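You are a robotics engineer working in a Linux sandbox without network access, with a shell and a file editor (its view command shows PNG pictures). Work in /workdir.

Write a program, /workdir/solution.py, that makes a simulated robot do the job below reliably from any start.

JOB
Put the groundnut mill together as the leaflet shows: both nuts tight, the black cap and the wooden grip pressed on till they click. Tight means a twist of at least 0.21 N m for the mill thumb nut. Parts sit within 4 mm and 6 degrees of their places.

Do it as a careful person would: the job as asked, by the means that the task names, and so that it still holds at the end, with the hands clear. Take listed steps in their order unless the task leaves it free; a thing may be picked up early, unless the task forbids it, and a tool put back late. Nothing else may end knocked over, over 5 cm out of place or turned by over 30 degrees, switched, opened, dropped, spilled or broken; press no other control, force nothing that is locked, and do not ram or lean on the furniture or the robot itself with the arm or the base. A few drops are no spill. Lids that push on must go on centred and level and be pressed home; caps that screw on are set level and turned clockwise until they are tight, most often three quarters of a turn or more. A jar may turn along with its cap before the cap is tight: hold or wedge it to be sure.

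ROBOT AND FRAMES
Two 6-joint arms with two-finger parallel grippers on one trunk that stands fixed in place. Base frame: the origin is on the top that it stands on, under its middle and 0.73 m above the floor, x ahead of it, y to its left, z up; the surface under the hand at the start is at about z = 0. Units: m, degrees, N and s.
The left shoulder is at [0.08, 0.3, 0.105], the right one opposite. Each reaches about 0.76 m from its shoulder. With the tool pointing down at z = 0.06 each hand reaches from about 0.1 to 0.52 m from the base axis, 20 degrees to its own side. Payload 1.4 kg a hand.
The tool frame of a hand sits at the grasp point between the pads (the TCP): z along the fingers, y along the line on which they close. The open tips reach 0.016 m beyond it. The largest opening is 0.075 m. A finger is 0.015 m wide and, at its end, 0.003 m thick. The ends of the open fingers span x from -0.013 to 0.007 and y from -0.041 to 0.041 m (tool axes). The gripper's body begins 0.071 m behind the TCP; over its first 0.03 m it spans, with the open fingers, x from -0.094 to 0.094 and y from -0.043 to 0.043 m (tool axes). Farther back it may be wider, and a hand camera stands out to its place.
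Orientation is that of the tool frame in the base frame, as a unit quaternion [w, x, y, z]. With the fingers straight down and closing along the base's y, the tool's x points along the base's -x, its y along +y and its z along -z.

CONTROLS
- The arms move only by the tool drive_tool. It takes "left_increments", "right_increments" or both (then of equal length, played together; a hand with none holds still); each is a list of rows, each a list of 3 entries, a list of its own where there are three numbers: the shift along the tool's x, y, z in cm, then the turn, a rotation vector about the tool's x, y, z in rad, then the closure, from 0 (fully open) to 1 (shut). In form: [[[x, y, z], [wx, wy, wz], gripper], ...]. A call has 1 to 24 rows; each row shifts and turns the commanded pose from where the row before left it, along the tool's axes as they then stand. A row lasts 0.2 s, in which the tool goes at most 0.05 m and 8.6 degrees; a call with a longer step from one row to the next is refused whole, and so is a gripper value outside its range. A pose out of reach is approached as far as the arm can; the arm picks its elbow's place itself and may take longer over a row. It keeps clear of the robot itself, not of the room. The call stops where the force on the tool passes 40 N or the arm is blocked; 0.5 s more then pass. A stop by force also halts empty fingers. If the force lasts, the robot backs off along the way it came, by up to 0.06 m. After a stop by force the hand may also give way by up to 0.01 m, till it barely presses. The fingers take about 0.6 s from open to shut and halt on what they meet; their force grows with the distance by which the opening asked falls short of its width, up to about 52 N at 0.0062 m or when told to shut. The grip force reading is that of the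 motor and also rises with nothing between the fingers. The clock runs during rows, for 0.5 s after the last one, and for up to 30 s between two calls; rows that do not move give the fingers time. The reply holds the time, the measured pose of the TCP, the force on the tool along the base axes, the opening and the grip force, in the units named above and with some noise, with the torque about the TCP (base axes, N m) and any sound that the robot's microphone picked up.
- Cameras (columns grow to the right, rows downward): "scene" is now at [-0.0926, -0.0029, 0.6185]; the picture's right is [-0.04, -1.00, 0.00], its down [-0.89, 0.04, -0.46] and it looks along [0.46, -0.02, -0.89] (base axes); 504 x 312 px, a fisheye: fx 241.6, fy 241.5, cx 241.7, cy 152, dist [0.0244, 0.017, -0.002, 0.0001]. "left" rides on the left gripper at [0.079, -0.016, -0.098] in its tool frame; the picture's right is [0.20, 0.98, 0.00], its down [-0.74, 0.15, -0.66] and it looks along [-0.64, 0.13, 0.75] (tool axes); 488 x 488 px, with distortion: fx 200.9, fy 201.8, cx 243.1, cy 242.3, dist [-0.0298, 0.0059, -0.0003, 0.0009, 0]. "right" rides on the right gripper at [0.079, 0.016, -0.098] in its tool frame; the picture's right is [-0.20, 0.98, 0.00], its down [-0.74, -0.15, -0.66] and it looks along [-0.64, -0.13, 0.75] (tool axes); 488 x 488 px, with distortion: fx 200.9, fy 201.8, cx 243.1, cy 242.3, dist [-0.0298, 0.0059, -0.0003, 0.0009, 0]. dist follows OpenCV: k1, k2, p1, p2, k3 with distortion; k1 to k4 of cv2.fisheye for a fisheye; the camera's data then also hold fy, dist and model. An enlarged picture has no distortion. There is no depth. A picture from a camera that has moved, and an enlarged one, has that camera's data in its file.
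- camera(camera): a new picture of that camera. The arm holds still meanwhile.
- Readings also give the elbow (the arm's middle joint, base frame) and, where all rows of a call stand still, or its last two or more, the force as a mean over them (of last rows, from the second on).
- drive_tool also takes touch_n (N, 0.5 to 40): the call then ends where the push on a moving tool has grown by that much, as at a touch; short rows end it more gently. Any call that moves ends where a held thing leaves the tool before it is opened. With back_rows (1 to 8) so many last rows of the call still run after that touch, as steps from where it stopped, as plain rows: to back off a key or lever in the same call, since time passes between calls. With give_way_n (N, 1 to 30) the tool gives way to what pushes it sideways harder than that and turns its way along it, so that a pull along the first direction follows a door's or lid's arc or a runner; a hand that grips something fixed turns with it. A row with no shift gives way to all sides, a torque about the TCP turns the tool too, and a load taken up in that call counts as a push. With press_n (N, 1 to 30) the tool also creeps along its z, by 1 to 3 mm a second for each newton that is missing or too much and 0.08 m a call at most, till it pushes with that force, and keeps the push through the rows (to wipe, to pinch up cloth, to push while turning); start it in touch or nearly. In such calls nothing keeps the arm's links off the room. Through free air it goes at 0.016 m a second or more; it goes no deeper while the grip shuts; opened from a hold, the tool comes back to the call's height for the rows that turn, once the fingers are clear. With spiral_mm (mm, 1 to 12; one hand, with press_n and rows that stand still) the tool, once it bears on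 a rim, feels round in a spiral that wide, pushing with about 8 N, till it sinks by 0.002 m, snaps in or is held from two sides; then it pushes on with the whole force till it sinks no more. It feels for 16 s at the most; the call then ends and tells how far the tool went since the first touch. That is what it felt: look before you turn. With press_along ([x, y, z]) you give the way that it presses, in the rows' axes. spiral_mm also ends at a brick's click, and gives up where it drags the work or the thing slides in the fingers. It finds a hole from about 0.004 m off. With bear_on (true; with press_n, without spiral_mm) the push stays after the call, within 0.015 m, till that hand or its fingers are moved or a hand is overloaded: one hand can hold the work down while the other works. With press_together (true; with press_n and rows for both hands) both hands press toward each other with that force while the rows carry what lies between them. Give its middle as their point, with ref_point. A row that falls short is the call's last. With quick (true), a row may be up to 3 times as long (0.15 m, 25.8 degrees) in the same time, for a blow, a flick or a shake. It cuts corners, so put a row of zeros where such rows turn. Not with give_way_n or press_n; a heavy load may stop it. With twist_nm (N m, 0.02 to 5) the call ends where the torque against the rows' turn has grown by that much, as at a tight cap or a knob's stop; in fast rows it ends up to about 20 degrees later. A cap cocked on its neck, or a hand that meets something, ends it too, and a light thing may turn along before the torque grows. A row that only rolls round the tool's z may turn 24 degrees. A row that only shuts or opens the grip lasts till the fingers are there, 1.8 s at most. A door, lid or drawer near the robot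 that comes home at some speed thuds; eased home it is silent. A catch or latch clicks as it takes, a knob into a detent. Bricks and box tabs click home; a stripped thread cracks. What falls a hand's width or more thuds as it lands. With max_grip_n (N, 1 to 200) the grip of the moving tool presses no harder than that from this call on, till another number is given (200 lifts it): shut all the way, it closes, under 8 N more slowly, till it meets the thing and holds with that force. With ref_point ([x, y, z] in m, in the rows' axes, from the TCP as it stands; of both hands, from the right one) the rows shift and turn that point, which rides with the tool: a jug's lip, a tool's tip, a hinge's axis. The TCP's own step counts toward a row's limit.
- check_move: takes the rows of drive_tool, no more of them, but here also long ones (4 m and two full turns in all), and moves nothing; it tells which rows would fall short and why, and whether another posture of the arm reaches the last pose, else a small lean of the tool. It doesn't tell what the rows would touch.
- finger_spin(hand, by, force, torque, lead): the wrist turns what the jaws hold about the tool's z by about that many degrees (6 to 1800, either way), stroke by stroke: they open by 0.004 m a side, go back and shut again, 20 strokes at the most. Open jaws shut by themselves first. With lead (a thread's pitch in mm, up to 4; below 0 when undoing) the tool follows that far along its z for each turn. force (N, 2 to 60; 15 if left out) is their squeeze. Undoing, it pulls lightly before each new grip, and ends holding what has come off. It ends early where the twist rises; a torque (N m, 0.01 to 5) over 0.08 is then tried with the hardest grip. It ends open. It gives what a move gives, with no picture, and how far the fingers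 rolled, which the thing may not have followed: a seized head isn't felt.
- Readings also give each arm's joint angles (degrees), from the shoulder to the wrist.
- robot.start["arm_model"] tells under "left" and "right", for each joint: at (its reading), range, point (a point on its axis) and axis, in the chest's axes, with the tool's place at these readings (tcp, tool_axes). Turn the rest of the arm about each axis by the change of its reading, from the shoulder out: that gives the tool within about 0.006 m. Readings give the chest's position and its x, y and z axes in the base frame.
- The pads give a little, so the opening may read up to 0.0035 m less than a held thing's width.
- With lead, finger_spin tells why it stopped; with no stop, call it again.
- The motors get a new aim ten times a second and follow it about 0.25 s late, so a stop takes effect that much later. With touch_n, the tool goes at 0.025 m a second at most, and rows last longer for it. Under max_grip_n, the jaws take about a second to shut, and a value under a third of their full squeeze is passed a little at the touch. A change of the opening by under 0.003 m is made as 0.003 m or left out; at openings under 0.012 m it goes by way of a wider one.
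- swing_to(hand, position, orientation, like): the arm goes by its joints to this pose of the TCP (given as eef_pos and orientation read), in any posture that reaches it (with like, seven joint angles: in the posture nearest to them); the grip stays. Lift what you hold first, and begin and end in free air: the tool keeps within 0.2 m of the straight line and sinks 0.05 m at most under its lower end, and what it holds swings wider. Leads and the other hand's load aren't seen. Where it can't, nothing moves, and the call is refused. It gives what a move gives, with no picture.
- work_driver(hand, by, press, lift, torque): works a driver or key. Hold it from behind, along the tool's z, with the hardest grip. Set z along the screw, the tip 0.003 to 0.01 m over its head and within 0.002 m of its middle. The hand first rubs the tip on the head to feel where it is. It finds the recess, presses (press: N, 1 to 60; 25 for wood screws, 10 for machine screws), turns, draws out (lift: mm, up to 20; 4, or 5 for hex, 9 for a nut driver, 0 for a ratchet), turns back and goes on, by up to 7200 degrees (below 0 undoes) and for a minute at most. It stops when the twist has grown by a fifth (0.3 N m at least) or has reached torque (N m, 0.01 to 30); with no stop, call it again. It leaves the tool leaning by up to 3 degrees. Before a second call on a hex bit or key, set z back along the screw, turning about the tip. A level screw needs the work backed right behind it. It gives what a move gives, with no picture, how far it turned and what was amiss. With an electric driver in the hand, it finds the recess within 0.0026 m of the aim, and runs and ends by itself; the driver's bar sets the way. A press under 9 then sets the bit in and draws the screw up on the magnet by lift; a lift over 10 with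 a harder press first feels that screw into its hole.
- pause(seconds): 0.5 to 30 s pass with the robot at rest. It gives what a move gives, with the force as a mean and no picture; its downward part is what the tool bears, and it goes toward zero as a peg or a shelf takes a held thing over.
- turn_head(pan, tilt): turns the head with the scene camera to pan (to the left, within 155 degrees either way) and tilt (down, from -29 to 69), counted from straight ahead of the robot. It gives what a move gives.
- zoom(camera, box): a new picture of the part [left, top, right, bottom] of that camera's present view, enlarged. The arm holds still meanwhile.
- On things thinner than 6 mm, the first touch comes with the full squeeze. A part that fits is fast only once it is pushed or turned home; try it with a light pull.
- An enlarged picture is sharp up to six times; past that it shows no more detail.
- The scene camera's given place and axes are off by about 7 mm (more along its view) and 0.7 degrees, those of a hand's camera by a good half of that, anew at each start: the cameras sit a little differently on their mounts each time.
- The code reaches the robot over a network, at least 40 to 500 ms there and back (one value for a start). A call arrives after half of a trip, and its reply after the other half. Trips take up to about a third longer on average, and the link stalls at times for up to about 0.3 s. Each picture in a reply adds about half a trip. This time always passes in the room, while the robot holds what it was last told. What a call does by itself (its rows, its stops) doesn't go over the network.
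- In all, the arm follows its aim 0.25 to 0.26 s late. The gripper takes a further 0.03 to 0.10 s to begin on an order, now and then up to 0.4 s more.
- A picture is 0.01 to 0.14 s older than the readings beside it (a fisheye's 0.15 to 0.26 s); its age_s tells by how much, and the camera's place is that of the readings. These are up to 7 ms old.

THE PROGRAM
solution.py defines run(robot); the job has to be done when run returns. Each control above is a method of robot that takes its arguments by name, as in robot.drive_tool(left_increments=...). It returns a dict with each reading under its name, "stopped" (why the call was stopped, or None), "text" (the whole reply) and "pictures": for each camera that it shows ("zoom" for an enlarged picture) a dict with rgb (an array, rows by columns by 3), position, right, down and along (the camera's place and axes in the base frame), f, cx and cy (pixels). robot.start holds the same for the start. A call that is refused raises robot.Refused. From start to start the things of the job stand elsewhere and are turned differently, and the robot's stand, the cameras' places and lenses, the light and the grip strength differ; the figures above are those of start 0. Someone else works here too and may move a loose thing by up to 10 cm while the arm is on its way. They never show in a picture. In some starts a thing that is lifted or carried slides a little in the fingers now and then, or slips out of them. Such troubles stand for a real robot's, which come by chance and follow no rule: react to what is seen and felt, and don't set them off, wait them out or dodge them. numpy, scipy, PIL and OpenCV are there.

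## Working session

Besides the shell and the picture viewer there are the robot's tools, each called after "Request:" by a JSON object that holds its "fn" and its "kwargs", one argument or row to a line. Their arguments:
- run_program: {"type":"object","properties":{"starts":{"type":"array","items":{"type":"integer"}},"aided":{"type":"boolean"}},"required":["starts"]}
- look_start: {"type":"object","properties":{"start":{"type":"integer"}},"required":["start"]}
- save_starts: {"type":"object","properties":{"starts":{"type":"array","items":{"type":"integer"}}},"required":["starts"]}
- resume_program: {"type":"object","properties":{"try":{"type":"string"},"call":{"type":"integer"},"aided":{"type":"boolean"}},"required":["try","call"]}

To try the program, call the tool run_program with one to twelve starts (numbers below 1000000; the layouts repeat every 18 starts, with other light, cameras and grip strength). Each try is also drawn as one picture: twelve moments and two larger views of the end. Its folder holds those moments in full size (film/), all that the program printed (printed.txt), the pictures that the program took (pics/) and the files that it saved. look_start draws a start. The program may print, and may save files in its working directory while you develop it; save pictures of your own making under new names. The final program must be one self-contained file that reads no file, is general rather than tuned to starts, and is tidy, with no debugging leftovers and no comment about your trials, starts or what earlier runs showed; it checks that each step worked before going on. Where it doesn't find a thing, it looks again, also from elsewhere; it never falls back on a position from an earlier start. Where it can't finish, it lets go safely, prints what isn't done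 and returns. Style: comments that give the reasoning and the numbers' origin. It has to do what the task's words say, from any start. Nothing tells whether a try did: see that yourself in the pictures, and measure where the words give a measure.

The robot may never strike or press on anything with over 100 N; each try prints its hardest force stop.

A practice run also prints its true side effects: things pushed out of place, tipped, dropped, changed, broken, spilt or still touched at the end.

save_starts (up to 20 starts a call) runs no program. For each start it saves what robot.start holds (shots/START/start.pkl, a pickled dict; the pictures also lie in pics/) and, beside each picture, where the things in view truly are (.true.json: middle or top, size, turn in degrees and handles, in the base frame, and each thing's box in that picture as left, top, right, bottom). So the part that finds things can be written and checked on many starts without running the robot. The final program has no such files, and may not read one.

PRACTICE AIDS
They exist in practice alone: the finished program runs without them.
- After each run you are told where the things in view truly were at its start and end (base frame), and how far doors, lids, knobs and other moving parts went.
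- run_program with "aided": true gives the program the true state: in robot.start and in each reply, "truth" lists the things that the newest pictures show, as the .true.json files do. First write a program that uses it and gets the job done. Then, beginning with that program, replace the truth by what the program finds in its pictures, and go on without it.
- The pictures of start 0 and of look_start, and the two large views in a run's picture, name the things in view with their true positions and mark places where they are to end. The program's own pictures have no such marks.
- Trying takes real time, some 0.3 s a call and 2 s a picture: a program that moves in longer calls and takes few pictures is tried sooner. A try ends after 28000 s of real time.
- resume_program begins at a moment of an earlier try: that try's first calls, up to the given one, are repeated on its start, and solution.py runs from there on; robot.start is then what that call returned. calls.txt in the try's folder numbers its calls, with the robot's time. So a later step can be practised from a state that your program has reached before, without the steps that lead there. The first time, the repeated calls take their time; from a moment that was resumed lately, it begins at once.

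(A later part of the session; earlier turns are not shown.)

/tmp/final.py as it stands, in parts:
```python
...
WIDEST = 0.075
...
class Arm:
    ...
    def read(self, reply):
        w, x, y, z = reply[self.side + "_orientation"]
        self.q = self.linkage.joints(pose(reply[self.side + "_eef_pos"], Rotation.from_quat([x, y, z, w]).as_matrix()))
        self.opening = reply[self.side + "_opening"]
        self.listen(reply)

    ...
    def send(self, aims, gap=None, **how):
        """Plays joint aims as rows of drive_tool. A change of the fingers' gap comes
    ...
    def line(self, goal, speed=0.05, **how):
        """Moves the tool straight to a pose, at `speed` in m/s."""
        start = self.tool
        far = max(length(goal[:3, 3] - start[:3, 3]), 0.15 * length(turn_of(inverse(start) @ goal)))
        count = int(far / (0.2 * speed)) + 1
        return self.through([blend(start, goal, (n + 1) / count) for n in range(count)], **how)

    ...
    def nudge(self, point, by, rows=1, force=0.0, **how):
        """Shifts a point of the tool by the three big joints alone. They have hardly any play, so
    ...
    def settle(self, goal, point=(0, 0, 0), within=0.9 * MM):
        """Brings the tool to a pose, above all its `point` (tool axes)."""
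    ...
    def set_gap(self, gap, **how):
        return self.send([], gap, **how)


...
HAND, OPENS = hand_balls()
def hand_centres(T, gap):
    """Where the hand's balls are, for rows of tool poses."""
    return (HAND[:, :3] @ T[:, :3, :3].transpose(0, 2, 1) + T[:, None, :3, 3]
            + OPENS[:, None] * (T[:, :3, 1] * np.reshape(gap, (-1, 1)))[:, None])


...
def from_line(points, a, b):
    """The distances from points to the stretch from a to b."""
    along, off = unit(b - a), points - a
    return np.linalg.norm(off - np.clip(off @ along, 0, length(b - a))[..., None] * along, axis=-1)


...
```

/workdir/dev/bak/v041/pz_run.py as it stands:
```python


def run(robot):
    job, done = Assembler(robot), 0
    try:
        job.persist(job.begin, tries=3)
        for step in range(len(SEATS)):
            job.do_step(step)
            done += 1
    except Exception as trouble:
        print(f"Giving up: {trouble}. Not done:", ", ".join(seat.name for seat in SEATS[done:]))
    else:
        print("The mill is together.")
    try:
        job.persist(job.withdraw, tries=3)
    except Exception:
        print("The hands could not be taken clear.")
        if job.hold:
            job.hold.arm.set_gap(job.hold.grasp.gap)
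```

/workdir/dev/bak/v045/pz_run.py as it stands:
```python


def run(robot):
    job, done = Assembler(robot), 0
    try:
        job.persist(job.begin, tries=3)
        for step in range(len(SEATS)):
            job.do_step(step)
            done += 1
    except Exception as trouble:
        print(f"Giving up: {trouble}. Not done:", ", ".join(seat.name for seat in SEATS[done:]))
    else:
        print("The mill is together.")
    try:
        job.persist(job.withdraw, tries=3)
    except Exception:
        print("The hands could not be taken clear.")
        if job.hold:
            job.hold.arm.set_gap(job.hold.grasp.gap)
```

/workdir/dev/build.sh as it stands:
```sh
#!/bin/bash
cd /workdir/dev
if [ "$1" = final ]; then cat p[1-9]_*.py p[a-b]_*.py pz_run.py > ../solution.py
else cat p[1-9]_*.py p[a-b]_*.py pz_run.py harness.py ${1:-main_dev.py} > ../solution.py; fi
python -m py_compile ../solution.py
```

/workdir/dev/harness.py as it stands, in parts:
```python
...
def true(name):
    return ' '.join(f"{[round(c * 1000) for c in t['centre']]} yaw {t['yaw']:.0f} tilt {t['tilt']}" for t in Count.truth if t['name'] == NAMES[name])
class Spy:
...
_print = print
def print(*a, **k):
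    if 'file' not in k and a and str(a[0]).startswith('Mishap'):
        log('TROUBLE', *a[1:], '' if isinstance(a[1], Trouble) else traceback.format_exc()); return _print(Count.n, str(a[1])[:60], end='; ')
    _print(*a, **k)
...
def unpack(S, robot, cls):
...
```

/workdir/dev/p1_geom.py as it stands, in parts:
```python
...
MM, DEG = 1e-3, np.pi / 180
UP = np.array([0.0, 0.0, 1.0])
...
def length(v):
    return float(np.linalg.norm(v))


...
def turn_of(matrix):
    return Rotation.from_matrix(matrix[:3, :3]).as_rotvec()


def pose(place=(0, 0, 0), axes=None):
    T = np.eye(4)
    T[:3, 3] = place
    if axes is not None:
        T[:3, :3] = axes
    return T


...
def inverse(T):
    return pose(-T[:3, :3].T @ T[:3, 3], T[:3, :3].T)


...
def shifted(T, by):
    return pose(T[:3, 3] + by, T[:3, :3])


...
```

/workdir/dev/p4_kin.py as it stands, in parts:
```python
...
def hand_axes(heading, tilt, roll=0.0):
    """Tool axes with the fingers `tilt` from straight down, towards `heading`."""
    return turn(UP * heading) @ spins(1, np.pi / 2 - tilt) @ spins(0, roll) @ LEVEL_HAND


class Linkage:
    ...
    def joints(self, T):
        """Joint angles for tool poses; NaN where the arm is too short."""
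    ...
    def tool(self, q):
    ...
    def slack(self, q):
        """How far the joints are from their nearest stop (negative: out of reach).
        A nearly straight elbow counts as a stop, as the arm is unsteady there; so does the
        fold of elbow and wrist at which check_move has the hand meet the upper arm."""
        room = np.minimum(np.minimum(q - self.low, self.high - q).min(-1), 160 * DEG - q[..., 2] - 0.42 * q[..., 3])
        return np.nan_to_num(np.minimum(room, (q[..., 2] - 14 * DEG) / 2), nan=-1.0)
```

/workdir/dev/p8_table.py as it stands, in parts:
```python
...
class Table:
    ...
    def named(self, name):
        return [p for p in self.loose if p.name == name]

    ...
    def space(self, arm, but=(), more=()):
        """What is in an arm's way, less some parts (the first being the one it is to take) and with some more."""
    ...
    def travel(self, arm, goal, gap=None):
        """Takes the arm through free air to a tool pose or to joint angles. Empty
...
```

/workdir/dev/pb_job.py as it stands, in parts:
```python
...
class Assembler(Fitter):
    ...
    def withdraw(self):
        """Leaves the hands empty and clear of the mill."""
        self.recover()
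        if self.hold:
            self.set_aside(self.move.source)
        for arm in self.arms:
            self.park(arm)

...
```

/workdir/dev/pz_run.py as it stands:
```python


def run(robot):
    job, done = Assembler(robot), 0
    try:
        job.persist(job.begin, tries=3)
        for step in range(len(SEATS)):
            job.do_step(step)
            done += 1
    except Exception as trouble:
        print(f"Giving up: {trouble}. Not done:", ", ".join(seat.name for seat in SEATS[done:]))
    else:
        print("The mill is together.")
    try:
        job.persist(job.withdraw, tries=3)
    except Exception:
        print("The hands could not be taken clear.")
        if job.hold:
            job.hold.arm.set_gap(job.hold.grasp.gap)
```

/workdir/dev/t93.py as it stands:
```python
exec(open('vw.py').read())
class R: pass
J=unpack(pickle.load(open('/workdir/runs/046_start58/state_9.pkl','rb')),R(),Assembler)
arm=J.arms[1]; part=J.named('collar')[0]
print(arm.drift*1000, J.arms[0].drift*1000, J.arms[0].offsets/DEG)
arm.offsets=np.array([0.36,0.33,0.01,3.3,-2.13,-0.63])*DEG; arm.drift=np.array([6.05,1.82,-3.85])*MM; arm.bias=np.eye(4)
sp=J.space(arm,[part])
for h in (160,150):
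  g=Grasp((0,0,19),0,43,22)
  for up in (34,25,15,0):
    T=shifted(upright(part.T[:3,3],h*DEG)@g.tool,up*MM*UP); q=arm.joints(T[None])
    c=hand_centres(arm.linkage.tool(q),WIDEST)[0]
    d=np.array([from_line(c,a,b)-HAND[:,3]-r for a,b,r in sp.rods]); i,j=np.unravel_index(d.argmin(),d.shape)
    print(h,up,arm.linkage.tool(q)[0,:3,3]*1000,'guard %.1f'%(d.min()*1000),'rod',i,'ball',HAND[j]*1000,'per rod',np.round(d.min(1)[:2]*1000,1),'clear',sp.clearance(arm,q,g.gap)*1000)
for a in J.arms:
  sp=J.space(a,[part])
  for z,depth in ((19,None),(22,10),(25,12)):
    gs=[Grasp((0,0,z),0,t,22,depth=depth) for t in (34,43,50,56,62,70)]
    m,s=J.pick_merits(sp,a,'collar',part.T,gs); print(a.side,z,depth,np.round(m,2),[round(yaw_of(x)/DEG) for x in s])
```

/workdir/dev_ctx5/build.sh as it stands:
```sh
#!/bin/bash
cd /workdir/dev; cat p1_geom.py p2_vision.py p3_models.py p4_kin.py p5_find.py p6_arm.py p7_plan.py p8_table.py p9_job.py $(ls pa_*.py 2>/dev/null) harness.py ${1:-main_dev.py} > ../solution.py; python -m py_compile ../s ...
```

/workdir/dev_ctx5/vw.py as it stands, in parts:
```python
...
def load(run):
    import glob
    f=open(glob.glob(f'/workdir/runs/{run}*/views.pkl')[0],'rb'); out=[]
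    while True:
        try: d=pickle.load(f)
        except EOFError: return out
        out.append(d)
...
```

```bash
cd /workdir/dev; grep -n -E "TAKE|TROUBLE|saved|OBS|see_hold|travel" ../runs/046_start61/log.txt | sed -n 1,60p | cut -c1-200; cat vw.py; cat off.py
```

```text
4:[1] travel left q [ -1. 115.  80.  75.   1.  -1.] t 1.9
8:[2] travel left q [  0. 130.  75.  40.  -1.  -0.] t 2.2
12:[4] travel right q [  1. 115.  80.  75.  -1.   0.] t 2.1
16:[5] travel right q [ -1. 130.  75.  40.   2.  -0.] t 2.1
23:[15] travel left q [-34.  86.  58.  87.   1.   1.] t 6.7
30:[17] travel left q [ -0. 130.  75.  40.  -1.  -2.] t 3.3
34:[18] travel right q [48. 64. 28. 93. -2. -1.] t 2.3
38:[19] === TAKE bowl left merit 0.41 at [490.94 328.54  17.01] head 0 tilt 28 -> head -29 tilt 28 pt [ 0.  0. 18.] twist 0 skew 0 SEAT
42:[20] travel right q [ -1. 130.  75.  40.   1.   1.] t 5.8
46:[21] travel left q [ 5. 70. 83. 52. -3.  3.] t 3.7
50:[22] TROUBLE the bowl is not where it was 
54:[23] travel left q [ -0. 129.  74.  40.   1.  -0.] t 6.1
57:[29] === TAKE bowl left merit 0.41 at [436.4  290.37  17.01] head -0 tilt 22 -> head -29 tilt 22 pt [ 0.  0. 18.] twist 0 skew 0 SEAT
61:[30] travel left q [-0. 76. 90. 58. -1. -2.] t 4.4
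86:[42]     see_hold bowl sup 0.66 d [-0.28  0.42  0.  ] r [ 0.04  0.07 -0.01]
91:[44] travel left q [-32.  67.  68.  69.   0.  -5.] t 12.9
94:[45]     see_hold bowl sup 0.64 d [0.06 0.15 0.08] r [ 0.4   0.22 -0.16]
95:[45]   OBS bowl [ 1.39 -0.85 79.2 ] lean [-0.65  0.27] yaw -29.0 TRUE [408, 70, 95] yaw -84 tilt 0
100:[47]     see_hold bowl sup 0.62 d [0.2  0.09 0.18] r [ 0.51  0.41 -0.21]
101:[47]   OBS bowl [ 0.28  0.43 65.8 ] lean [ 0.49 -0.04] yaw -29.2 TRUE [407, 71, 82] yaw -84 tilt 0
106:[49]     see_hold bowl sup 0.64 d [0.22 0.22 0.16] r [ 0.3   0.37 -0.12]
107:[49]   OBS bowl [-0.58  1.09 53.82] lean [ 1.57 -0.89] yaw -29.2 TRUE [406, 71, 71] yaw -84 tilt 2
112:[51]     see_hold bowl sup 0.64 d [-0.12  0.1  -0.21] r [ 0.65 -0.67 -0.25]
113:[51]   OBS bowl [ 0.08  0.51 30.84] lean [-0.32  0.55] yaw -29.1 TRUE [406, 71, 47] yaw -84 tilt 0
122:[54] travel left q [-32.  84.  56.  89.  -2.  -0.] t 2.2
126:[55] #### saved 1 cpu 34
127:[55] === TAKE spindle right merit 0.93 at [ 540.27 -113.94   99.44] head 23 tilt 39 -> head 51 tilt 39 pt [  0.   0. 125.] twist 0 skew 0 SEAT
131:[56] travel left q [  1. 130.  75.  40.  -0.  -0.] t 3.7
135:[57] travel right q [21. 72. 61. 62.  2.  1.] t 3.3
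157:[67]     see_hold spindle sup 0.62 d [ 1.33 -0.66  0.06] r [0.03 0.15 0.11]
160:[69]     see_hold spindle sup 0.66 d [ 0.79 -0.73 -0.35] r [-0.29  0.66 -0.26]
163:[71]     see_hold spindle sup 0.65 d [ 1.1  -0.7  -0.75] r [-0.3   0.11 -0.32]
164:[71] TROUBLE a pose is out of the right arm's reach 
165:[71] TROUBLE a pose is out of the right arm's reach 
166:[71] TROUBLE a pose is out of the right arm's reach 
167:[71] TROUBLE a pose is out of the right arm's reach 
168:[71] TROUBLE a pose is out of the right arm's reach 
169:[71] TROUBLE a pose is out of the right arm's reach 
170:[71] TROUBLE a pose is out of the right arm's reach 
171:[71] TROUBLE a pose is out of the right arm's reach 
172:[71] TROUBLE a pose is out of the right arm's reach 
173:[71] TROUBLE a pose is out of the right arm's reach 
174:[71] TROUBLE a pose is out of the right arm's reach 
175:[71] TROUBLE a pose is out of the right arm's reach 
176:[71] TROUBLE a pose is out of the right arm's reach 
177:[71] TROUBLE a pose is out of the right arm's reach 
181:[72] travel right q [51. 93. 77. 68.  2.  1.] t 6.0
182:[73]     see_hold spindle sup 0.63 d [ 1.14 -0.79 -0.97] r [-0.27  0.05 -0.28]
194:[78] travel right q [ -0. 130.  75.  40.  -1.  -1.] t 3.2
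exec(open('/workdir/dev/off.py').read())
def load(run):
    import glob
    f=open(glob.glob(f'/workdir/runs/{run}*/views.pkl')[0],'rb'); out=[]
    while True:
        try: d=pickle.load(f)
        except EOFError: return out
        out.append(d)
def mk(d):
    rgb=cv2.imdecode(d['png'],1); E=d['eye']
    return View(dict(rgb=rgb,f=d['focal'][0],fy=d['focal'][1],cx=d['centre'][0],cy=d['centre'][1],right=E[:3,0],down=E[:3,1],along=E[:3,2],position=E[:3,3]))
def oth(d,drop=()):
    return [((KINDS[n].solids if n in KINDS else STAND) if isinstance(n,str) else hand_solids(n),X) for n,X in d['others'] if n not in drop]
import pickle,sys,os
os.environ['OMP_NUM_THREADS']='1'
os.chdir('/tmp')
src=open('/workdir/solution.py').read()
exec(src[:src.rindex('def run(robot)')])
sys.path.insert(0,'/workdir/dev'); from mont import mont
def log(*a): pass
fit=_fit; locate=_locate
```

```bash
cd /workdir/dev; n=$(grep -n "saved 9" ../runs/046_start58/log.txt | cut -d: -f1); sed -n "$n,\$p" ../runs/046_start58/log.txt | grep -v "  sag" | grep -v -E "get_bearings|learn" | cut -c1-260 | head -70; ls ../runs | grep -E "start(4|22|40|58)$"
```

```text
[523] #### saved 9 cpu 140
[523] === TAKE collar right merit 0.14 at [ 61.02 -36.83  15.  ] head 160 tilt 43 -> head -0 tilt 43 pt [ 0.  0. 19.] twist 0 skew 0 SEAT
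[524]    drive r 24  [119.7 -32.7 122.9] F [4 4 1] M [ 0.   -0.06 -0.03] o 40.0 g 0  
[525]    drive r 11  [ 62.  -29.5  82.6] F [4 4 0] M [-0.02 -0.11  0.05] o 40.0 g 0  
[525] travel right q [ 71.  95. 109.  71.  45. -88.] t 7.3
[526]     sight collar sup 0.82 d [-5.77  1.16  1.12] r [ 0.44  0.16 -0.01]
[527]    drive r 4  [ 56.2 -26.5  59.9] F [3 3 1] M [-0.06 -0.11  0.04] o 40.0 g 0  
[528]     sight collar sup 0.75 d [-0.4  -0.47  0.43] r [ 0.12  0.09 -0.06]
[529]    drive r 4 {'touch_n': 25} [ 56.2 -25.9  59.5] F [2 3 0] M [-0.02 -0.1   0.08] o 40.0 g 0  right hand out of reach, approached as far as the arm can: row 1 (row 1: the arm would meet the robot's body; short by 0.01 m and 0.0 degrees)
[529] TROUBLE the fingers did not get to the collar: it was out of reach 
[530]    drive r 5  [ 55.8 -29.8  99.4] F [-1  0 -4] M [-0.02 -0.11 -0.04] o 40.0 g 0  
[530] TROUBLE no arm can bring the collar from where it lies 
[530] TROUBLE no arm can bring the collar from where it lies 
[530] === TAKE collar right merit 0.04 at [ 61.02 -36.83  15.  ] head 150 tilt 43 -> head -0 tilt 43 pt [ 0.  0. 19.] twist 0 skew 0 SEAT
[531]    drive r 6  [ 62.3 -22.8  86.5] F [2 3 1] M [0.01 0.08 0.04] o 40.0 g 0  
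[531] travel right q [ 72. 100. 114.  61.  44. -73.] t 4.0
[532]     sight collar sup 0.84 d [-3.56  0.98  1.27] r [ 0.37  0.12 -0.02]
[533]    drive r 4  [ 57.9 -27.5  61.9] F [ 1 -1  2] M [-0.04  0.03  0.08] o 40.0 g 0  
[534]     sight collar sup 0.74 d [-1.68 -0.27 -0.48] r [ 0.03  0.1  -0.06]
[535]    drive r 5 {'touch_n': 25} [ 58.1 -26.7  61.3] F [1 0 3] M [-0.01  0.05  0.05] o 40.0 g 0  right hand out of reach, approached as far as the arm can: row 1 (row 1: the arm would meet the robot's body; short by 0.007 m and 0.0 degrees)
[535] TROUBLE the fingers did not get to the collar: it was out of reach 
[536]    drive r 5  [ 57.6 -29.4  98.7] F [-1  0 -4] M [ 0.03  0.02 -0.01] o 40.0 g 0  
[536] === TAKE collar right merit -0.01 at [ 61.02 -36.83  15.  ] head 160 tilt 43 -> head -0 tilt 43 pt [ 0.  0. 19.] twist 0 skew 0 SEAT
[537]    drive r 6  [ 63.3 -25.6  82.3] F [-5 -4 -2] M [-0.01 -0.07  0.01] o 40.0 g 0  
[537] travel right q [ 71.  94. 109.  71.  45. -88.] t 3.1
[538]     sight collar sup 0.84 d [-3.74  0.61  0.62] r [ 0.34  0.23 -0.01]
[539]    drive r 4  [ 58.4 -23.4  60.7] F [3 2 2] M [ 0.   -0.07  0.01] o 40.0 g 0  
[540]    drive r 2  [ 57.7 -25.8  58.7] F [3 4 0] M [-0.06 -0.03  0.03] o 40.0 g 0  
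[541]     sight collar sup 0.74 d [-1.52 -0.09  0.53] r [ 0.17  0.03 -0.05]
[542]    drive r 4 {'touch_n': 25} [ 57.8 -26.2  57.8] F [3 3 1] M [-0.07 -0.06  0.04] o 40.0 g 0  right hand out of reach, approached as far as the arm can: row 1 (row 1: the arm would meet the robot's body; short by 0.009 m and 0.0 degrees)
[542] TROUBLE the fingers did not get to the collar: it was out of reach 
[543]    drive r 5  [ 57.7 -28.2  96.7] F [ 0  0 -2] M [ 0.02 -0.08  0.02] o 40.0 g 0  
[543] TROUBLE no arm can bring the collar from where it lies 
[544]    drive r 24  [ 353.8 -184.2  405.3] F [-1  1 -3] M [-0.1   0.08  0.09] o 40.0 g 0  
[545]    drive r 11  [ 301.  -302.7  542.5] F [-1  2 -3] M [-0.06  0.07  0.  ] o 40.0 g 0  
[545] travel right q [ -3. 129.  74.  39.   3.   2.] t 5.8
[551] SURVEY [345.62  18.78] [('holder', [461, -176]), ('crank', [480, 43]), ('grip', [466, -73]), ('cap', [174, -226]), ('collar', [61, -37])]
[551] TRUTH [('paste bowl', [356, 19, 47], 0), ('mill spindle', [356, 20, 124], 0), ('lower burr', [356, 19, 70], 0), ('upper burr', [356, 19, 88], 0), ('feed worm', [356, 20, 115], 0), ('mill hopper', [355, 19, 120], 0), ('bridge bar', [356, 20, 153], 0), ('s
[551] TROUBLE no arm can bring the collar from where it lies 
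[557] SURVEY [345.62  18.78] [('holder', [461, -176]), ('crank', [480, 43]), ('grip', [466, -73]), ('cap', [174, -226]), ('collar', [61, -37])]
[557] TRUTH [('paste bowl', [356, 19, 47], 0), ('mill spindle', [356, 20, 124], 0), ('lower burr', [356, 19, 70], 0), ('upper burr', [356, 19, 88], 0), ('feed worm', [356, 20, 115], 0), ('mill hopper', [355, 19, 120], 0), ('bridge bar', [356, 20, 153], 0), ('s
[557] TROUBLE no arm can bring the collar from where it lies 
[563] SURVEY [345.62  18.78] [('holder', [461, -176]), ('crank', [480, 43]), ('grip', [466, -73]), ('cap', [174, -226])]
[563] TRUTH [('paste bowl', [356, 19, 47], 0), ('mill spindle', [356, 20, 124], 0), ('lower burr', [356, 19, 70], 0), ('upper burr', [356, 19, 88], 0), ('feed worm', [356, 20, 115], 0), ('mill hopper', [355, 19, 120], 0), ('bridge bar', [356, 20, 153], 0), ('s
[564]    drive l 24  [335.5 196.  179.7] F [0 1 2] M [ 0.02 -0.12  0.03] o 43.7 g 0  
[565]    drive l 13  [118.7  50.6 129.6] F [1 1 2] M [-0.04 -0.02  0.04] o 43.7 g 0  
[566]    drive l 1  [117.8  51.  128.8] F [-1  5 -3] M [-0.05 -0.03  0.01] o 74.8 g 0  
[566] travel left q [-76.  92.  91.  82.   0.  -7.] t 16.2
[567] TROUBLE no arm can bring the collar from where it lies 
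[568]    drive l 24  [438.  303.  375.7] F [ 1 -1 -2] M [-0.07  0.12  0.01] o 74.8 g 0  
[569]    drive l 12  [294.3 303.1 539.5] F [ 1 -1  1] M [-0.02  0.1   0.03] o 74.8 g 0  
[569] travel left q [ -0. 130.  74.  40.   1.   2.] t 8.8
[575] SURVEY [345.62  18.78] [('holder', [461, -176]), ('crank', [480, 43]), ('grip', [466, -73]), ('cap', [174, -226])]
[575] TRUTH [('paste bowl', [356, 19, 47], 0), ('mill spindle', [356, 20, 124], 0), ('lower burr', [356, 19, 70], 0), ('upper burr', [356, 19, 88], 0), ('feed worm', [356, 20, 115], 0), ('mill hopper', [355, 19, 120], 0), ('bridge bar', [356, 20, 153], 0), ('s
[576]    drive l 24  [324.5 176.2 174. ] F [1 0 2] M [ 0.01 -0.08  0.02] o 74.8 g 0  
[577]    drive l 12  [117.7  51.9 127.8] F [ 1 -1  1] M [-0.05 -0.06  0.02] o 74.8 g 0  
[577] travel left q [-76.  93.  92.  82.   0.  -7.] t 15.5
[579]    drive l 24  [438.9 300.5 374.5] F [ 1  0 -1] M [-0.05  0.1   0.02] o 74.8 g 0  
[580]    drive l 12  [295.8 300.3 537.2] F [-1  3  4] M [-0.05  0.13 -0.09] o 74.8 g 0  
[580] travel left q [ -0. 130.  74.  40.  -0.   3.] t 8.0
[581]    drive r 24  [262.2 -26.8 194.9] F [-3 -6 -4] M [ 0.05 -0.04 -0.04] o 40.0 g 0  
[582]    drive r 10  [213.2 -13.2 132.8] F [3 7 2] M [-0.05  0.04 -0.08] o 40.0 g 0  
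[583]    drive r 1  [213.  -12.9 132.5] F [1 3 2] M [-0.06 -0.03 -0.07] o 75.0 g 0  
[583] travel right q [ 65.  79.  76.  86.   6. -47.] t 6.6
[585]    drive r 24  [ 366.9 -201.2  406.2] F [1 0 4] M [-0.1   0.07  0.07] o 75.0 g 0  
[586]    drive r 10  [ 300.  -303.   529.7] F [-1  2  1] M [-0.08  0.1   0.05] o 75.0 g 0  
[586] travel right q [ -0. 130.  75.  40.  -1.   1.] t 6.2
[587]    drive l 24  [401.3 116.9 443.3] F [-1  0  1] M [ 0.   -0.13 -0.01] o 74.8 g 0  
[588]    drive l 21  [157.4 -83.9 128.8] F [ 2 -1  1] M [-0.07  0.   -0.03] o 74.8 g 0  
[588] travel left q [-75.  60.  51.  90.   1.  -6.] t 7.3
008_start4
033_start4
036_start4
046_start58
047_start58
```

```bash
cd /workdir/dev; ./build.sh; grep -A1 -E "^\[(527|529|533|535|540|542)\]    drive" ../runs/046_start58/log.txt | grep sag | cut -c1-200; grep -E "^\[?(528|529|530)\b" ../runs/046_start58/calls.txt | cut -c1-600; cat t94.py | head -40; python t93.py 2>&1 | tail -18
```

```text
[527]    sag [-0.08 -0.81 -0.28 -1.42  0.91  1.09] q [ 72.29  93.16 113.34  64.6   45.16 -85.81]
[529]    sag [-0.18 -0.88 -0.32 -1.22  0.87  1.07] q [ 72.26  93.05 113.38  64.4   45.29 -85.94]
[533]    sag [ 0.1  -1.34 -0.3  -1.77 -0.46  0.85] q [ 72.27  99.27 118.9   55.6   43.91 -72.2 ]
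[535]    sag [ 0.06 -1.41 -0.31 -1.62 -0.47  0.78] q [ 72.29  99.03 118.85  55.4   43.9  -72.18]
[540]    sag [-0.02 -0.79 -0.35 -1.54  0.44  0.97] q [ 71.9   93.27 113.84  63.78  45.39 -85.88]
[542]    sag [-0.13 -0.99 -0.48 -1.37  0.51  0.83] q [ 71.85  93.26 114.04  63.62  45.39 -85.95]
528 1305.6 s zoom
529 1307.2 s drive_tool
530 1309.1 s drive_tool
exec(open('vw.py').read())
import re
out=pickle.load(open('/workdir/runs/047_start58/probe.pkl','rb'))
data=[]
for side,P,text in out:
    m=re.search(r'fall short: row (\d+)',text)
    if not m or "robot's body" not in text: print(text[:120]); continue
    k=int(m.group(1))-3   # rows 1,2 are the way in; row 3 is P[0]
    if k<1: continue
    T=blend(P[k-1],P[k],0.5); data.append(T)
data=np.array(data); print(len(data))
rods=[((0,0,0),(0,0,0.04),0.055),((-0.01,0,0),(-0.01,0,0.65),0.035)]
res=[]
for T in data:
    c=hand_centres(T[None],WIDEST)[0]
    d=np.array([from_line(c,np.array(a),np.array(b))-HAND[:,3]-r for a,b,r in rods]); i,j=np.unravel_index(d.argmin(),d.shape)
    az=np.arctan2(T[1,3],T[0,3]); h=np.arctan2(-T[0,1],T[1,1])
    res.append((T[2,3]*1000,az/DEG,wrap(h-az-np.pi)/DEG,np.arccos(-T[2,2])/DEG,length(T[:2,3])*1000,d.min()*1000,i,HAND[j,2]*1000))
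res=np.array(res); pickle.dump(data,open('/tmp/guard.pkl','wb'))
for r in res[np.lexsort((res[:,1],np.round(res[:,0])))][::2]: print(' '.join('%5.0f'%x for x in r))
[-0.15  1.51 -2.11] [ 6.56  1.07 -1.12] [ 0.16 -0.54 -0.23  4.53 -0.64  3.03]
160 34 [ 56.12 -25.97  62.25] guard 5.9 rod 0 ball [-2.  -1.3 13.5  2.5] per rod [ 5.9 22.2] clear [4.95]
160 25 [ 56.11 -26.01  53.25] guard 4.3 rod 0 ball [-2.  -1.3 13.5  2.5] per rod [ 4.3 22.1] clear [4.13]
160 15 [ 56.09 -26.07  43.25] guard 3.2 rod 0 ball [-9.  -2.2  7.5  3.2] per rod [ 3.2 22.1] clear [3.6]
160 0 [ 56.07 -26.15  28.25] guard 2.7 rod 0 ball [-15.   -3.    0.    4.5] per rod [ 2.7 22. ] clear [3.34]
150 34 [ 55.64 -26.73  63.63] guard 4.7 rod 0 ball [-2.   1.3 13.5  2.5] per rod [ 4.7 21.1] clear [4.35]
150 25 [ 55.62 -26.78  54.63] guard 3.3 rod 0 ball [-2.   1.3 13.5  2.5] per rod [ 3.3 21.1] clear [3.65]
150 15 [ 55.61 -26.83  44.63] guard 2.8 rod 0 ball [-9.   2.2  7.5  3.2] per rod [ 2.8 21.2] clear [3.39]
150 0 [ 55.58 -26.91  29.63] guard 2.7 rod 0 ball [-9.   2.2  7.5  3.2] per rod [ 2.7 21.3] clear [3.34]
left 19 None [-0.38 -0.28 -0.61 -0.37 -0.56 -0.85] [10, 170, 0, 180, -10, -170]
left 22 10 [-0.45 -0.37 -0.49 -0.51 -0.74 -1.07] [10, 170, 180, 180, -10, -170]
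left 25 12 [-0.47 -0.39 -0.4  -0.54 -0.79 -1.13] [10, 170, 180, 180, -10, -170]
right 19 None [-0.24 -0.09 -0.02 -0.51 -0.31 -0.7 ] [150, 150, 160, 10, 100, 110]
right 22 10 [-0.04  0.14  0.25 -0.26 -0.34 -0.67] [150, 160, 160, 170, 90, 110]
right 25 12 [ 0.04  0.21  0.33 -0.12 -0.09 -0.61] [150, 160, 160, 140, 110, 110]
```

```bash
cd /workdir/dev; cat > t95.py <<'E'
exec(open('vw.py').read())
class R: pass
J=unpack(pickle.load(open('/workdir/runs/046_start58/state_9.pkl','rb')),R(),Assembler)
arm=J.arms[1]; part=J.named('collar')[0]; sp=J.space(arm,[part])
for q,s in (([72.29,93.16,113.34,64.6,45.16,-85.81],[-0.08,-0.81,-0.28,-1.42,0.91,1.09]),([72.27,99.27,118.9,55.6,43.91,-72.2],[0.1,-1.34,-0.3,-1.77,-0.46,0.85]),([71.9,93.27,113.84,63.78,45.39,-85.88],[-0.02,-0.79,-0.35,-1.54,0.44,0.97])):
    q=np.array(q)*DEG; s=np.array(s)*DEG
    for x in (q,q+s):
        T=arm.linkage.tool(x[None])
        for dz in (0,-0.01,-0.02):
            c=hand_centres(shifted(T[0],dz*UP)[None],WIDEST)[0]
            d=np.array([from_line(c,a,b)-HAND[:,3]-r for a,b,r in sp.rods]); 
            print(T[0,:3,3]*1000,'r %.1f'%(length(T[0,:2,3])*1000),'guard %.1f'%(d.min()*1000),end=' | ')
        print()
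E
python t95.py; python t94.py | awk '$1<75' | head -60
```

```text
[ 56.2  -26.54  59.86] r 62.2 guard 5.2 | [ 56.2  -26.54  59.86] r 62.2 guard 3.9 | [ 56.2  -26.54  59.86] r 62.2 guard 2.9 | 
[ 55.94 -20.69  59.5 ] r 59.6 guard 4.5 | [ 55.94 -20.69  59.5 ] r 59.6 guard 3.6 | [ 55.94 -20.69  59.5 ] r 59.6 guard 3.3 | 
[ 57.91 -27.47  61.91] r 64.1 guard 5.9 | [ 57.91 -27.47  61.91] r 64.1 guard 4.7 | [ 57.91 -27.47  61.91] r 64.1 guard 4.1 | 
[ 60.52 -21.25  58.43] r 64.1 guard 0.8 | [ 60.52 -21.25  58.43] r 64.1 guard 0.0 | [ 60.52 -21.25  58.43] r 64.1 guard -0.5 | 
[ 57.68 -25.79  58.71] r 63.2 guard 6.9 | [ 57.68 -25.79  58.71] r 63.2 guard 5.7 | [ 57.68 -25.79  58.71] r 63.2 guard 4.7 | 
[ 58.64 -19.37  58.11] r 61.8 guard 4.3 | [ 58.64 -19.37  58.11] r 61.8 guard 3.8 | [ 58.64 -19.37  58.11] r 61.8 guard 3.4 | 
   12   -70   -19    22    96   -11     1   -59
   12   -59     1    21    82   -10     1   -84
   12   -55     7    24    72   -13     1   -84
   12   -35     3    33    59    -7     1   -84
   12   -33     8    26    67   -13     1   -84
   12   -31   -31    41    77    -7     0   -24
   12   -20   -21    28    80    -8     1   -59
   12   -11   -19    24    95    -1     0   -40
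   12    -2     3    34    58    -3     1   -84
   12    12   -16    40    65    -5     0   -11
   12    45    20    23    93    -9     1   -59
   12    52    14    21    95    -5     1   -59
   20   -71    10    27    68   -14     1   -84
   20   -56    27    54    71    -6     0    14
   20   -46    23    30    78    -6     0   -24
   20   -33    -0    33    55   -10     1   -84
   20   -31   -24    27    80   -16     1   -59
   20   -18   -20    33    73    -5     0   -24
   20    -9     9    30    64    -5     1   -84
   20     2    24    32    76    -7     0   -24
   20     7    -5    38    57    -3     0   -11
   20    17   -32    25    92   -10     1   -59
   20    21    13    22    79   -11     1   -84
   20    50    11    41    94    24     0   -11
   30   -59    30    34    80    -5     0   -11
   30   -54    20    51    67    -4     0     8
   30   -49    -1    49    52    -2     0     8
   30   -47   -13    37    65    -3     1   -59
   30   -42    -9    39    61    -2     0     0
   30   -33     5    21    72   -17     1   -84
   30   -25     5    31    59   -11     1   -84
   30    -5   -15    50    64    -3     0     8
   30    -3   -20    29    72    -9     1   -59
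   30     6   -30    44    76    -5     0     0
   30    11    -9    35    60    -4     0   -11
   30    37    25    46    72    -4     0     8
   30    48    23    27    80   -17     1   -59
   45   -69    32    36    79    -3     1   -59
   45   -55     3    42    55    -1     0     8
   45   -41    12    52    62    -2     0    14
   45   -35    11    33    60    -6     1   -84
   45   -32     9    40    60    -1     0     8
   45   -28    30    24    82   -19     1   -59
   45   -25     6    53    59    -1     0    14
   45   -11     1    49    53    -2     0    14
   45     1   -28    32    74   -11     1   -59
   45     3   -30    18    94   -18     1   -59
   45    16   -28    38    75    -3     0     8
   45    39    19    41    71    -1     0     8
   45    46   -22    32    69    -5     0     0
   45    64   -13    16    79   -22     1   -84
   60   -73    25    21    69   -26     1   -84
   60   -68    22    34    65    -4     1   -84
   60   -64    12    21    70   -21     1   -84
   60   -61    15    24    63   -23     1   -84
   60   -58   -15    25    78   -15     1   -59
   60   -57    23    23    68   -23     1   -84
   60   -54   -27    24    88   -19     1   -59
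   60   -43   -24    34    67   -16     1   -59
   60   -35    20    37    64    -3     0    14
```

```bash
cd /workdir/dev; cat main_probe.py; cat ../runs/047_start58/calls.txt | head -5; python - <<'E'
import pickle
out=pickle.load(open('/workdir/runs/047_start58/probe.pkl','rb'))
print(out[5][2]); print(out[8][2])
E
```

```text
def run(robot):
    job = Assembler(robot); out = []; rng = np.random.default_rng(1)
    for arm in job.arms:
        s = np.sign(arm.linkage.base[1])
        for n in range(220 if s < 0 else 60):
            az = s * rng.uniform(-20, 75) * DEG; h = az + np.pi + rng.uniform(-35, 35) * DEG
            tilt = rng.uniform(15, 58) * DEG; z = rng.choice([0.012, 0.02, 0.03, 0.045, 0.06, 0.08])
            radii = rng.uniform(0.100, 0.102) - 0.0025 * np.arange(21)
            poses = [pose([r * np.cos(az), r * np.sin(az), z], hand_axes(h, tilt)) for r in radii]
            q = arm.joints(np.array(poses))
            if arm.linkage.slack(q).min() < 2 * DEG: continue
            way = [arm.linkage.tool(arm.q)] + [arm.linkage.tool((arm.q + q[0]) / 2 + np.array([0, 5, -10, 0, 0, 0]) * DEG), shifted(poses[0], 0.03 * UP)] + poses
            rows = [[((inverse(a) @ b)[:3, 3] * 100).tolist(), turn_of(inverse(a) @ b).tolist(), 0.5] for a, b in zip(way, way[1:])]
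            try: text = robot.check_move(**{arm.side + '_increments': rows})['text']
            except Exception as e: text = 'ERR ' + str(e)
            out.append((arm.side, np.array(poses), text))
    pickle.dump(out, open('probe.pkl', 'wb')); print(len(out), out[0][2][:600])
1 0.3 s check_move
2 0.7 s check_move
3 1.1 s check_move
4 1.5 s check_move
5 1.9 s check_move
left hand would fall short: row 5, 6, 7, 8, 9, 10, 11, 12, 13, 14, 15, 16, 17, 18, 19, 20, 21, 22, 23 (row 5: the arm would meet the robot's body; short by 0.005 m and 0.0 degrees; no clear posture reaches the last pose from here)
left hand would fall short: row 19, 20, 21, 22, 23 (row 19: the arm would meet the robot's body; short by 0.004 m and 0.0 degrees; no clear posture reaches the last pose from here; it does with the tool turned by [-12.0, 9.0, 3.0] degrees about the base axes)
```

```bash
cd /workdir/dev; cat > main_probe.py <<'E'
def run(robot):
    job = Assembler(robot); out = []
    arm = job.arms[1]
    for gap in (0.075, 0.04, 0.02):
        arm.set_gap(gap); arm.send([arm.aim] * 3)
        for z in (0.06, 0.03, 0.02):
            for off in (0, 12):
                az = -25 * DEG; h = az + np.pi + off * DEG; tilt = 45 * DEG
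                radii = 0.085 - 0.002 * np.arange(21)
                poses = [pose([r * np.cos(az), r * np.sin(az), z], hand_axes(h, tilt)) for r in radii]
                q = arm.joints(np.array(poses))
                way = [arm.linkage.tool(arm.aim)] + [arm.linkage.tool((arm.q + q[0]) / 2 + np.array([0, 5, -10, 0, 0, 0]) * DEG), shifted(poses[0], 0.03 * UP)] + poses
                res = []
                for c in (0.0, 0.7):
                    rows = [[((inverse(a) @ b)[:3, 3] * 100).tolist(), turn_of(inverse(a) @ b).tolist(), c] for a, b in zip(way, way[1:])]
                    text = robot.check_move(right_increments=rows)['text']
                    m = text.partition('fall short: row ')[2].split(',')[0].split(' ')[0]
                    res.append('%.0f' % (radii[int(m) - 3] * 1000 + 1) if m else 'free')
                _print('gap %.0f z %.0f off %d slack %.0f' % (arm.opening * 1000, z * 1000, off, arm.linkage.slack(q).min() / DEG), res, end=' | ')
        _print()
E
./build.sh main_probe.py
```

```text
(no output)
```

Request:
{"fn": "run_program", "kwargs": {
  "starts": [58],
  "aided": true
}}

```text
start 58: the program ran to its end; ended at 22 s after 41 calls; force stops 0; side effects: none; picture: runs/048_start58/film.png
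truly, at the start (base frame, m): paste bowl middle [0.406, 0.247, 0.017], turned -85.0 degrees; mill spindle middle [0.471, -0.175, 0.1], turned -87.0 degrees; lower burr middle [0.302, -0.255, 0.008], turned 0.0 degrees; upper burr middle [0.394, -0.276, 0.011], turned 158.0 degrees; feed worm middle [0.228, -0.092, 0.017], turned 117.0 degrees; mill hopper middle [0.24, 0.256, 0.026], turned 4.0 degrees; bridge bar middle [0.159, 0.137, 0.007], turned 158.0 degrees; spacer collar middle [0.07, -0.036, 0.015], turned -109.0 degrees; mill crank middle [0.488, 0.044, 0.021], turned 75.0 degrees; mill thumb nut middle [0.24, 0.001, 0.01], turned 78.0 degrees; mill thumb nut middle [0.359, -0.124, 0.01], turned -127.0 degrees; spindle cap middle [0.184, -0.225, 0.01], turned -28.0 degrees; crank grip middle [0.476, -0.071, 0.014], turned -129.0 degrees; little burner cap middle [0.425, -0.385, 0.008], turned -90.0 degrees; spindle holder middle [0.471, -0.175, 0.023], turned -87.0 degrees; burner crown middle [0.425, -0.48, 0.011], turned -90.0 degrees
truly, at the end (base frame, m): paste bowl middle [0.406, 0.247, 0.017], turned -85.0 degrees; mill spindle middle [0.471, -0.175, 0.1], turned -87.0 degrees; lower burr middle [0.302, -0.255, 0.008], turned 0.0 degrees; upper burr middle [0.394, -0.276, 0.011], turned 158.0 degrees; feed worm middle [0.228, -0.092, 0.017], turned 117.0 degrees; mill hopper middle [0.24, 0.256, 0.026], turned 4.0 degrees; bridge bar middle [0.159, 0.137, 0.007], turned 158.0 degrees; spacer collar middle [0.07, -0.036, 0.015], turned -109.0 degrees; mill crank middle [0.488, 0.044, 0.021], turned 75.0 degrees; mill thumb nut middle [0.24, 0.001, 0.01], turned 78.0 degrees; mill thumb nut middle [0.359, -0.124, 0.01], turned -127.0 degrees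; spindle cap middle [0.184, -0.225, 0.01], turned -28.0 degrees; crank grip middle [0.476, -0.071, 0.014], turned -129.0 degrees; little burner cap middle [0.425, -0.385, 0.008], turned -90.0 degrees; spindle holder middle [0.471, -0.175, 0.023], turned -87.0 degrees; burner crown middle [0.425, -0.48, 0.011], turned -90.0 degrees
gap 75 z 60 off 0 slack 19 ['46', '46'] | gap 75 z 60 off 12 slack 15 ['56', '56'] | gap 75 z 30 off 0 slack 17 ['50', '50'] | gap 75 z 30 off 12 slack 15 ['60', '60'] | gap 75 z 20 off 0 slack 17 ['50', '50'] | gap 75 z 20 off 12 slack 15 ['60', '60'] | 
gap 40 z 60 off 0 slack 19 ['58', '58'] | gap 40 z 60 off 12 slack 15 ['62', '62'] | gap 40 z 30 off 0 slack 17 ['62', '62'] | gap 40 z 30 off 12 slack 15 ['66', '66'] | gap 40 z 20 off 0 slack 17 ['60', '60'] | gap 40 z 20 off 12 slack 15 ['66', '66'] | 
gap 20 z 60 off 0 slack 19 ['60', '60'] | gap 20 z 60 off 12 slack 15 ['62', '62'] | gap 20 z 30 off 0 slack 17 ['64', '64'] | gap 20 z 30 off 12 slack 15 ['68', '68'] | gap 20 z 20 off 0 slack 17 ['64', '64'] | gap 20 z 20 off 12 slack 15 ['66', '66'] |
```

```bash
cd /workdir/dev; cat > main_probe.py <<'E'
def run(robot):
    robot = Spy(robot); job = Assembler(robot)
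    arm = job.arms[1]
    az = -25 * DEG; out = np.array([np.cos(az), np.sin(az), 0])
    P = lambda r, z: pose(r * out + z * UP, hand_axes(az + np.pi, 45 * DEG))
    job.travel(arm, pose([0.33, -0.3, 0.3], hand_axes(0, 50 * DEG)))
    job.travel(arm, pose([0.2, -0.1, 0.2], hand_axes(100 * DEG, 30 * DEG)))
    job.travel(arm, P(0.1, 0.12))
    show = lambda tag, s: _print(tag, s, 'r %.1f z %.1f' % (length(arm.tool[:2, 3]) * 1000, arm.tool[2, 3] * 1000), end=' | ')
    for way in (0.05 * UP, 0.02 * out + 0.02 * UP, 0.02 * out):
        arm.set_gap(WIDEST)
        show('a', arm.line(P(0.1, 0.1))); arm.settle(P(0.08, 0.06))
        show('b', arm.line(P(0.057, 0.04), touch_n=12))
        show('n', arm.nudge((0, 0, 0), (P(0.056, 0.035) - arm.tool)[:3, 3], touch_n=12))
        show('c', arm.set_gap(0.022))
        show('d', arm.withdraw(way))
        _print()
    arm.set_gap(WIDEST); arm.line(P(0.1, 0.1))
E
./build.sh main_probe.py; python - <<'E'
import json
for n in (0,1,2,3):
    tr=json.load(open(f'/workdir/shots/{n}/pics/000_scene.true.json'))['things']
    print(n,[(t['name'][:9],[round(c*1000) for c in t['centre'][:2]]) for t in tr if t['centre'][0]<0.3])
E
```

```text
0 [('lower bur', [153, -37]), ('upper bur', [243, -178]), ('mill hopp', [219, 271]), ('bridge ba', [127, 89]), ('spacer co', [243, -285]), ('spindle c', [256, -98])]
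1 [('lower bur', [186, -157]), ('upper bur', [107, 110]), ('mill hopp', [218, 294]), ('bridge ba', [198, 54]), ('spindle c', [231, -290])]
2 [('lower bur', [226, -94]), ('upper bur', [132, 38]), ('mill hopp', [228, 261]), ('bridge ba', [246, 108]), ('crank gri', [91, -136])]
3 [('upper bur', [185, -14]), ('feed worm', [282, 119]), ('mill hopp', [295, 369]), ('bridge ba', [223, 220])]
```

Request:
{"fn": "run_program", "kwargs": {
  "starts": [3],
  "aided": true
}}

```text
start 3: the program ran to its end; ended at 50 s after 30 calls; force stops 0; side effects: none; picture: runs/049_start3/film.png
truly, at the start (base frame, m): paste bowl middle [0.472, 0.343, 0.017], turned -78.0 degrees; mill spindle middle [0.49, -0.079, 0.1], turned -95.0 degrees; lower burr middle [0.313, -0.049, 0.008], turned -95.0 degrees; upper burr middle [0.185, -0.014, 0.011], turned -85.0 degrees; feed worm middle [0.282, 0.119, 0.017], turned 10.0 degrees; mill hopper middle [0.295, 0.369, 0.026], turned -179.0 degrees; bridge bar middle [0.223, 0.22, 0.007], turned 137.0 degrees; spacer collar middle [0.409, -0.097, 0.015], turned 131.0 degrees; mill crank middle [0.517, 0.055, 0.021], turned 73.0 degrees; mill thumb nut middle [0.57, -0.194, 0.01], turned -109.0 degrees; mill thumb nut middle [0.367, -0.185, 0.01], turned 74.0 degrees; spindle cap middle [0.417, -0.195, 0.01], turned -77.0 degrees; crank grip middle [0.492, -0.198, 0.014], turned -99.0 degrees; little burner cap middle [0.475, -0.285, 0.008], turned -90.0 degrees; square pan support middle [0.32, -0.335, 0.023], turned -90.0 degrees; burner crown middle [0.475, -0.38, 0.011], turned -90.0 degrees
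truly, at the end (base frame, m): paste bowl middle [0.472, 0.343, 0.017], turned -78.0 degrees; mill spindle middle [0.49, -0.079, 0.1], turned -95.0 degrees; lower burr middle [0.313, -0.049, 0.008], turned -95.0 degrees; upper burr middle [0.185, -0.014, 0.011], turned -85.0 degrees; feed worm middle [0.282, 0.119, 0.017], turned 10.0 degrees; mill hopper middle [0.295, 0.369, 0.026], turned -179.0 degrees; bridge bar middle [0.223, 0.22, 0.007], turned 137.0 degrees; mill crank middle [0.517, 0.055, 0.021], turned 73.0 degrees; mill thumb nut middle [0.57, -0.194, 0.01], turned -109.0 degrees; mill stand middle [0.405, 0.12, 0.089], turned -90.0 degrees; leaflet middle [0.684, 0.08, 0.133], turned -92.0 degrees; square pan support middle [0.32, -0.335, 0.023], turned -90.0 degrees; spindle holder middle [0.49, -0.079, 0.023], turned -95.0 degrees
a None r 99.9 z 101.6 | b None r 57.9 z 39.2 | n None r 55.9 z 34.5 | c None r 61.2 z 31.9 | d None r 58.6 z 82.1 | 
a None r 98.3 z 101.3 | b None r 57.6 z 40.2 | n None r 56.1 z 33.5 | c None r 61.4 z 30.9 | d None r 77.4 z 52.2 | 
a None r 98.9 z 99.8 | b None r 57.7 z 40.8 | n None r 56.0 z 33.1 | c None r 61.5 z 30.4 | d None r 78.3 z 32.1 |
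```

```bash
cd /workdir/dev; sed -n 1,200p ../runs/049_start3/log.txt | cut -c1-220 | sed -n 14,40p
```

```text
[4]    drive r 3  [ 90.5 -42.4 101.6] F [0 0 2] M [-0.12 -0.06 -0.05] o 75.0 g 0  
[4]    sag [-0.09 -0.18  0.12 -0.42  0.76 -0.54] q [ 63.76  94.33 104.34  81.4   45.05 -92.19]
[5]    drive r 6  [ 72.7 -33.9  59.7] F [ 1 -1  2] M [-0.03  0.    0.05] o 75.0 g 0  
[5]    sag [ 0.18 -0.13 -0.02 -0.27  0.13  0.68] q [ 68.19  93.1  113.18  66.54  45.21 -84.98]
[6]    drive r 5 {'touch_n': 12} [ 52.7 -24.1  39.2] F [ 2 -1  4] M [0.01 0.08 0.01] o 75.0 g 0  
[6]    sag [ 0.36 -0.14 -0.21  0.03 -0.67  0.57] q [ 73.53  92.2  117.41  56.06  44.27 -77.67]
[7]    drive r 2 {'touch_n': 12} [ 50.7 -23.6  34.5] F [ 1 -2  0] M [0.04 0.07 0.05] o 75.0 g 0  
[7]    sag [ 0.21 -0.01 -0.1   0.03 -0.42  0.33] q [ 74.11  90.7  116.95  56.06  44.02 -77.43]
[8]    drive r 1  [ 54.3 -28.3  31.9] F [ 3 -4  4] M [-0.04  0.1  -0.01] o 22.2 g 0  
[8]    sag [ 0.39  0.   -0.13 -0.96  1.07  0.27] q [ 73.93  90.69 116.97  57.05  42.52 -77.37]
[9]    drive r 7  [ 51.5 -28.   82.1] F [ 1  0 -4] M [ 0.09 -0.08  0.02] o 22.2 g 0  
[9]    sag [-0.09  0.06 -0.32  0.85  0.86  0.02] q [ 74.42  94.88 108.86  69.07  42.73 -77.12]
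[10]    drive r 1  [ 50.2 -28.1  83.1] F [ 2  2 -1] M [ 0.02 -0.03  0.02] o 74.9 g 0  
[10]    sag [-0.24 -0.08 -0.29  0.76  0.65 -0.05] q [ 74.56  95.02 108.83  69.16  42.94 -77.05]
[11]    drive r 6  [ 89.3 -41.  101.3] F [-4 -3 -2] M [-0.04 -0.09 -0.06] o 74.9 g 0  
[11]    sag [-0.15 -0.18 -0.25  0.67  0.86 -0.9 ] q [ 63.6   94.22 104.63  80.96  45.98 -92.27]
[12]    drive r 6  [ 73.2 -32.6  59.9] F [-2 -4  0] M [0.04 0.08 0.06] o 74.9 g 0  
[12]    sag [ 0.16 -0.19 -0.19 -0.41 -0.62  0.79] q [ 68.22  93.16 113.19  66.27  45.18 -85.45]
[13]    drive r 2  [ 72.8 -32.5  59.7] F [3 2 1] M [0.02 0.05 0.04] o 74.9 g 0  
[13]    sag [ 0.03 -0.19 -0.24  0.05 -0.49  0.21] q [ 68.38  93.4  113.43  65.81  45.05 -84.87]
[14]    drive r 2  [ 72.7 -33.3  59.5] F [4 4 2] M [-0.01  0.05  0.05] o 74.9 g 0  
[14]    sag [ 0.04  0.1  -0.05 -0.17 -0.5   0.48] q [ 68.34  93.4  113.48  66.03  45.06 -85.14]
[15]    drive r 5 {'touch_n': 12} [ 52.8 -23.1  40.2] F [ 1 -1  3] M [-0.01  0.12  0.05] o 74.9 g 0  
[15]    sag [ 0.22 -0.03  0.06 -0.1  -0.47  0.71] q [ 73.55  92.12 117.11  56.29  44.32 -78.01]
[16]    drive r 2 {'touch_n': 12} [ 50.5 -24.4  33.5] F [ 0 -4  1] M [0.02 0.08 0.03] o 74.9 g 0  
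[16]    sag [ 0.18  0.12 -0.14  0.12 -0.42  0.51] q [ 73.98  90.56 117.12  56.08  44.26 -77.81]
[17]    drive r 1  [ 54.6 -28.   30.9] F [ 2 -1  0] M [-0.04  0.04  0.02] o 22.4 g 0  
```

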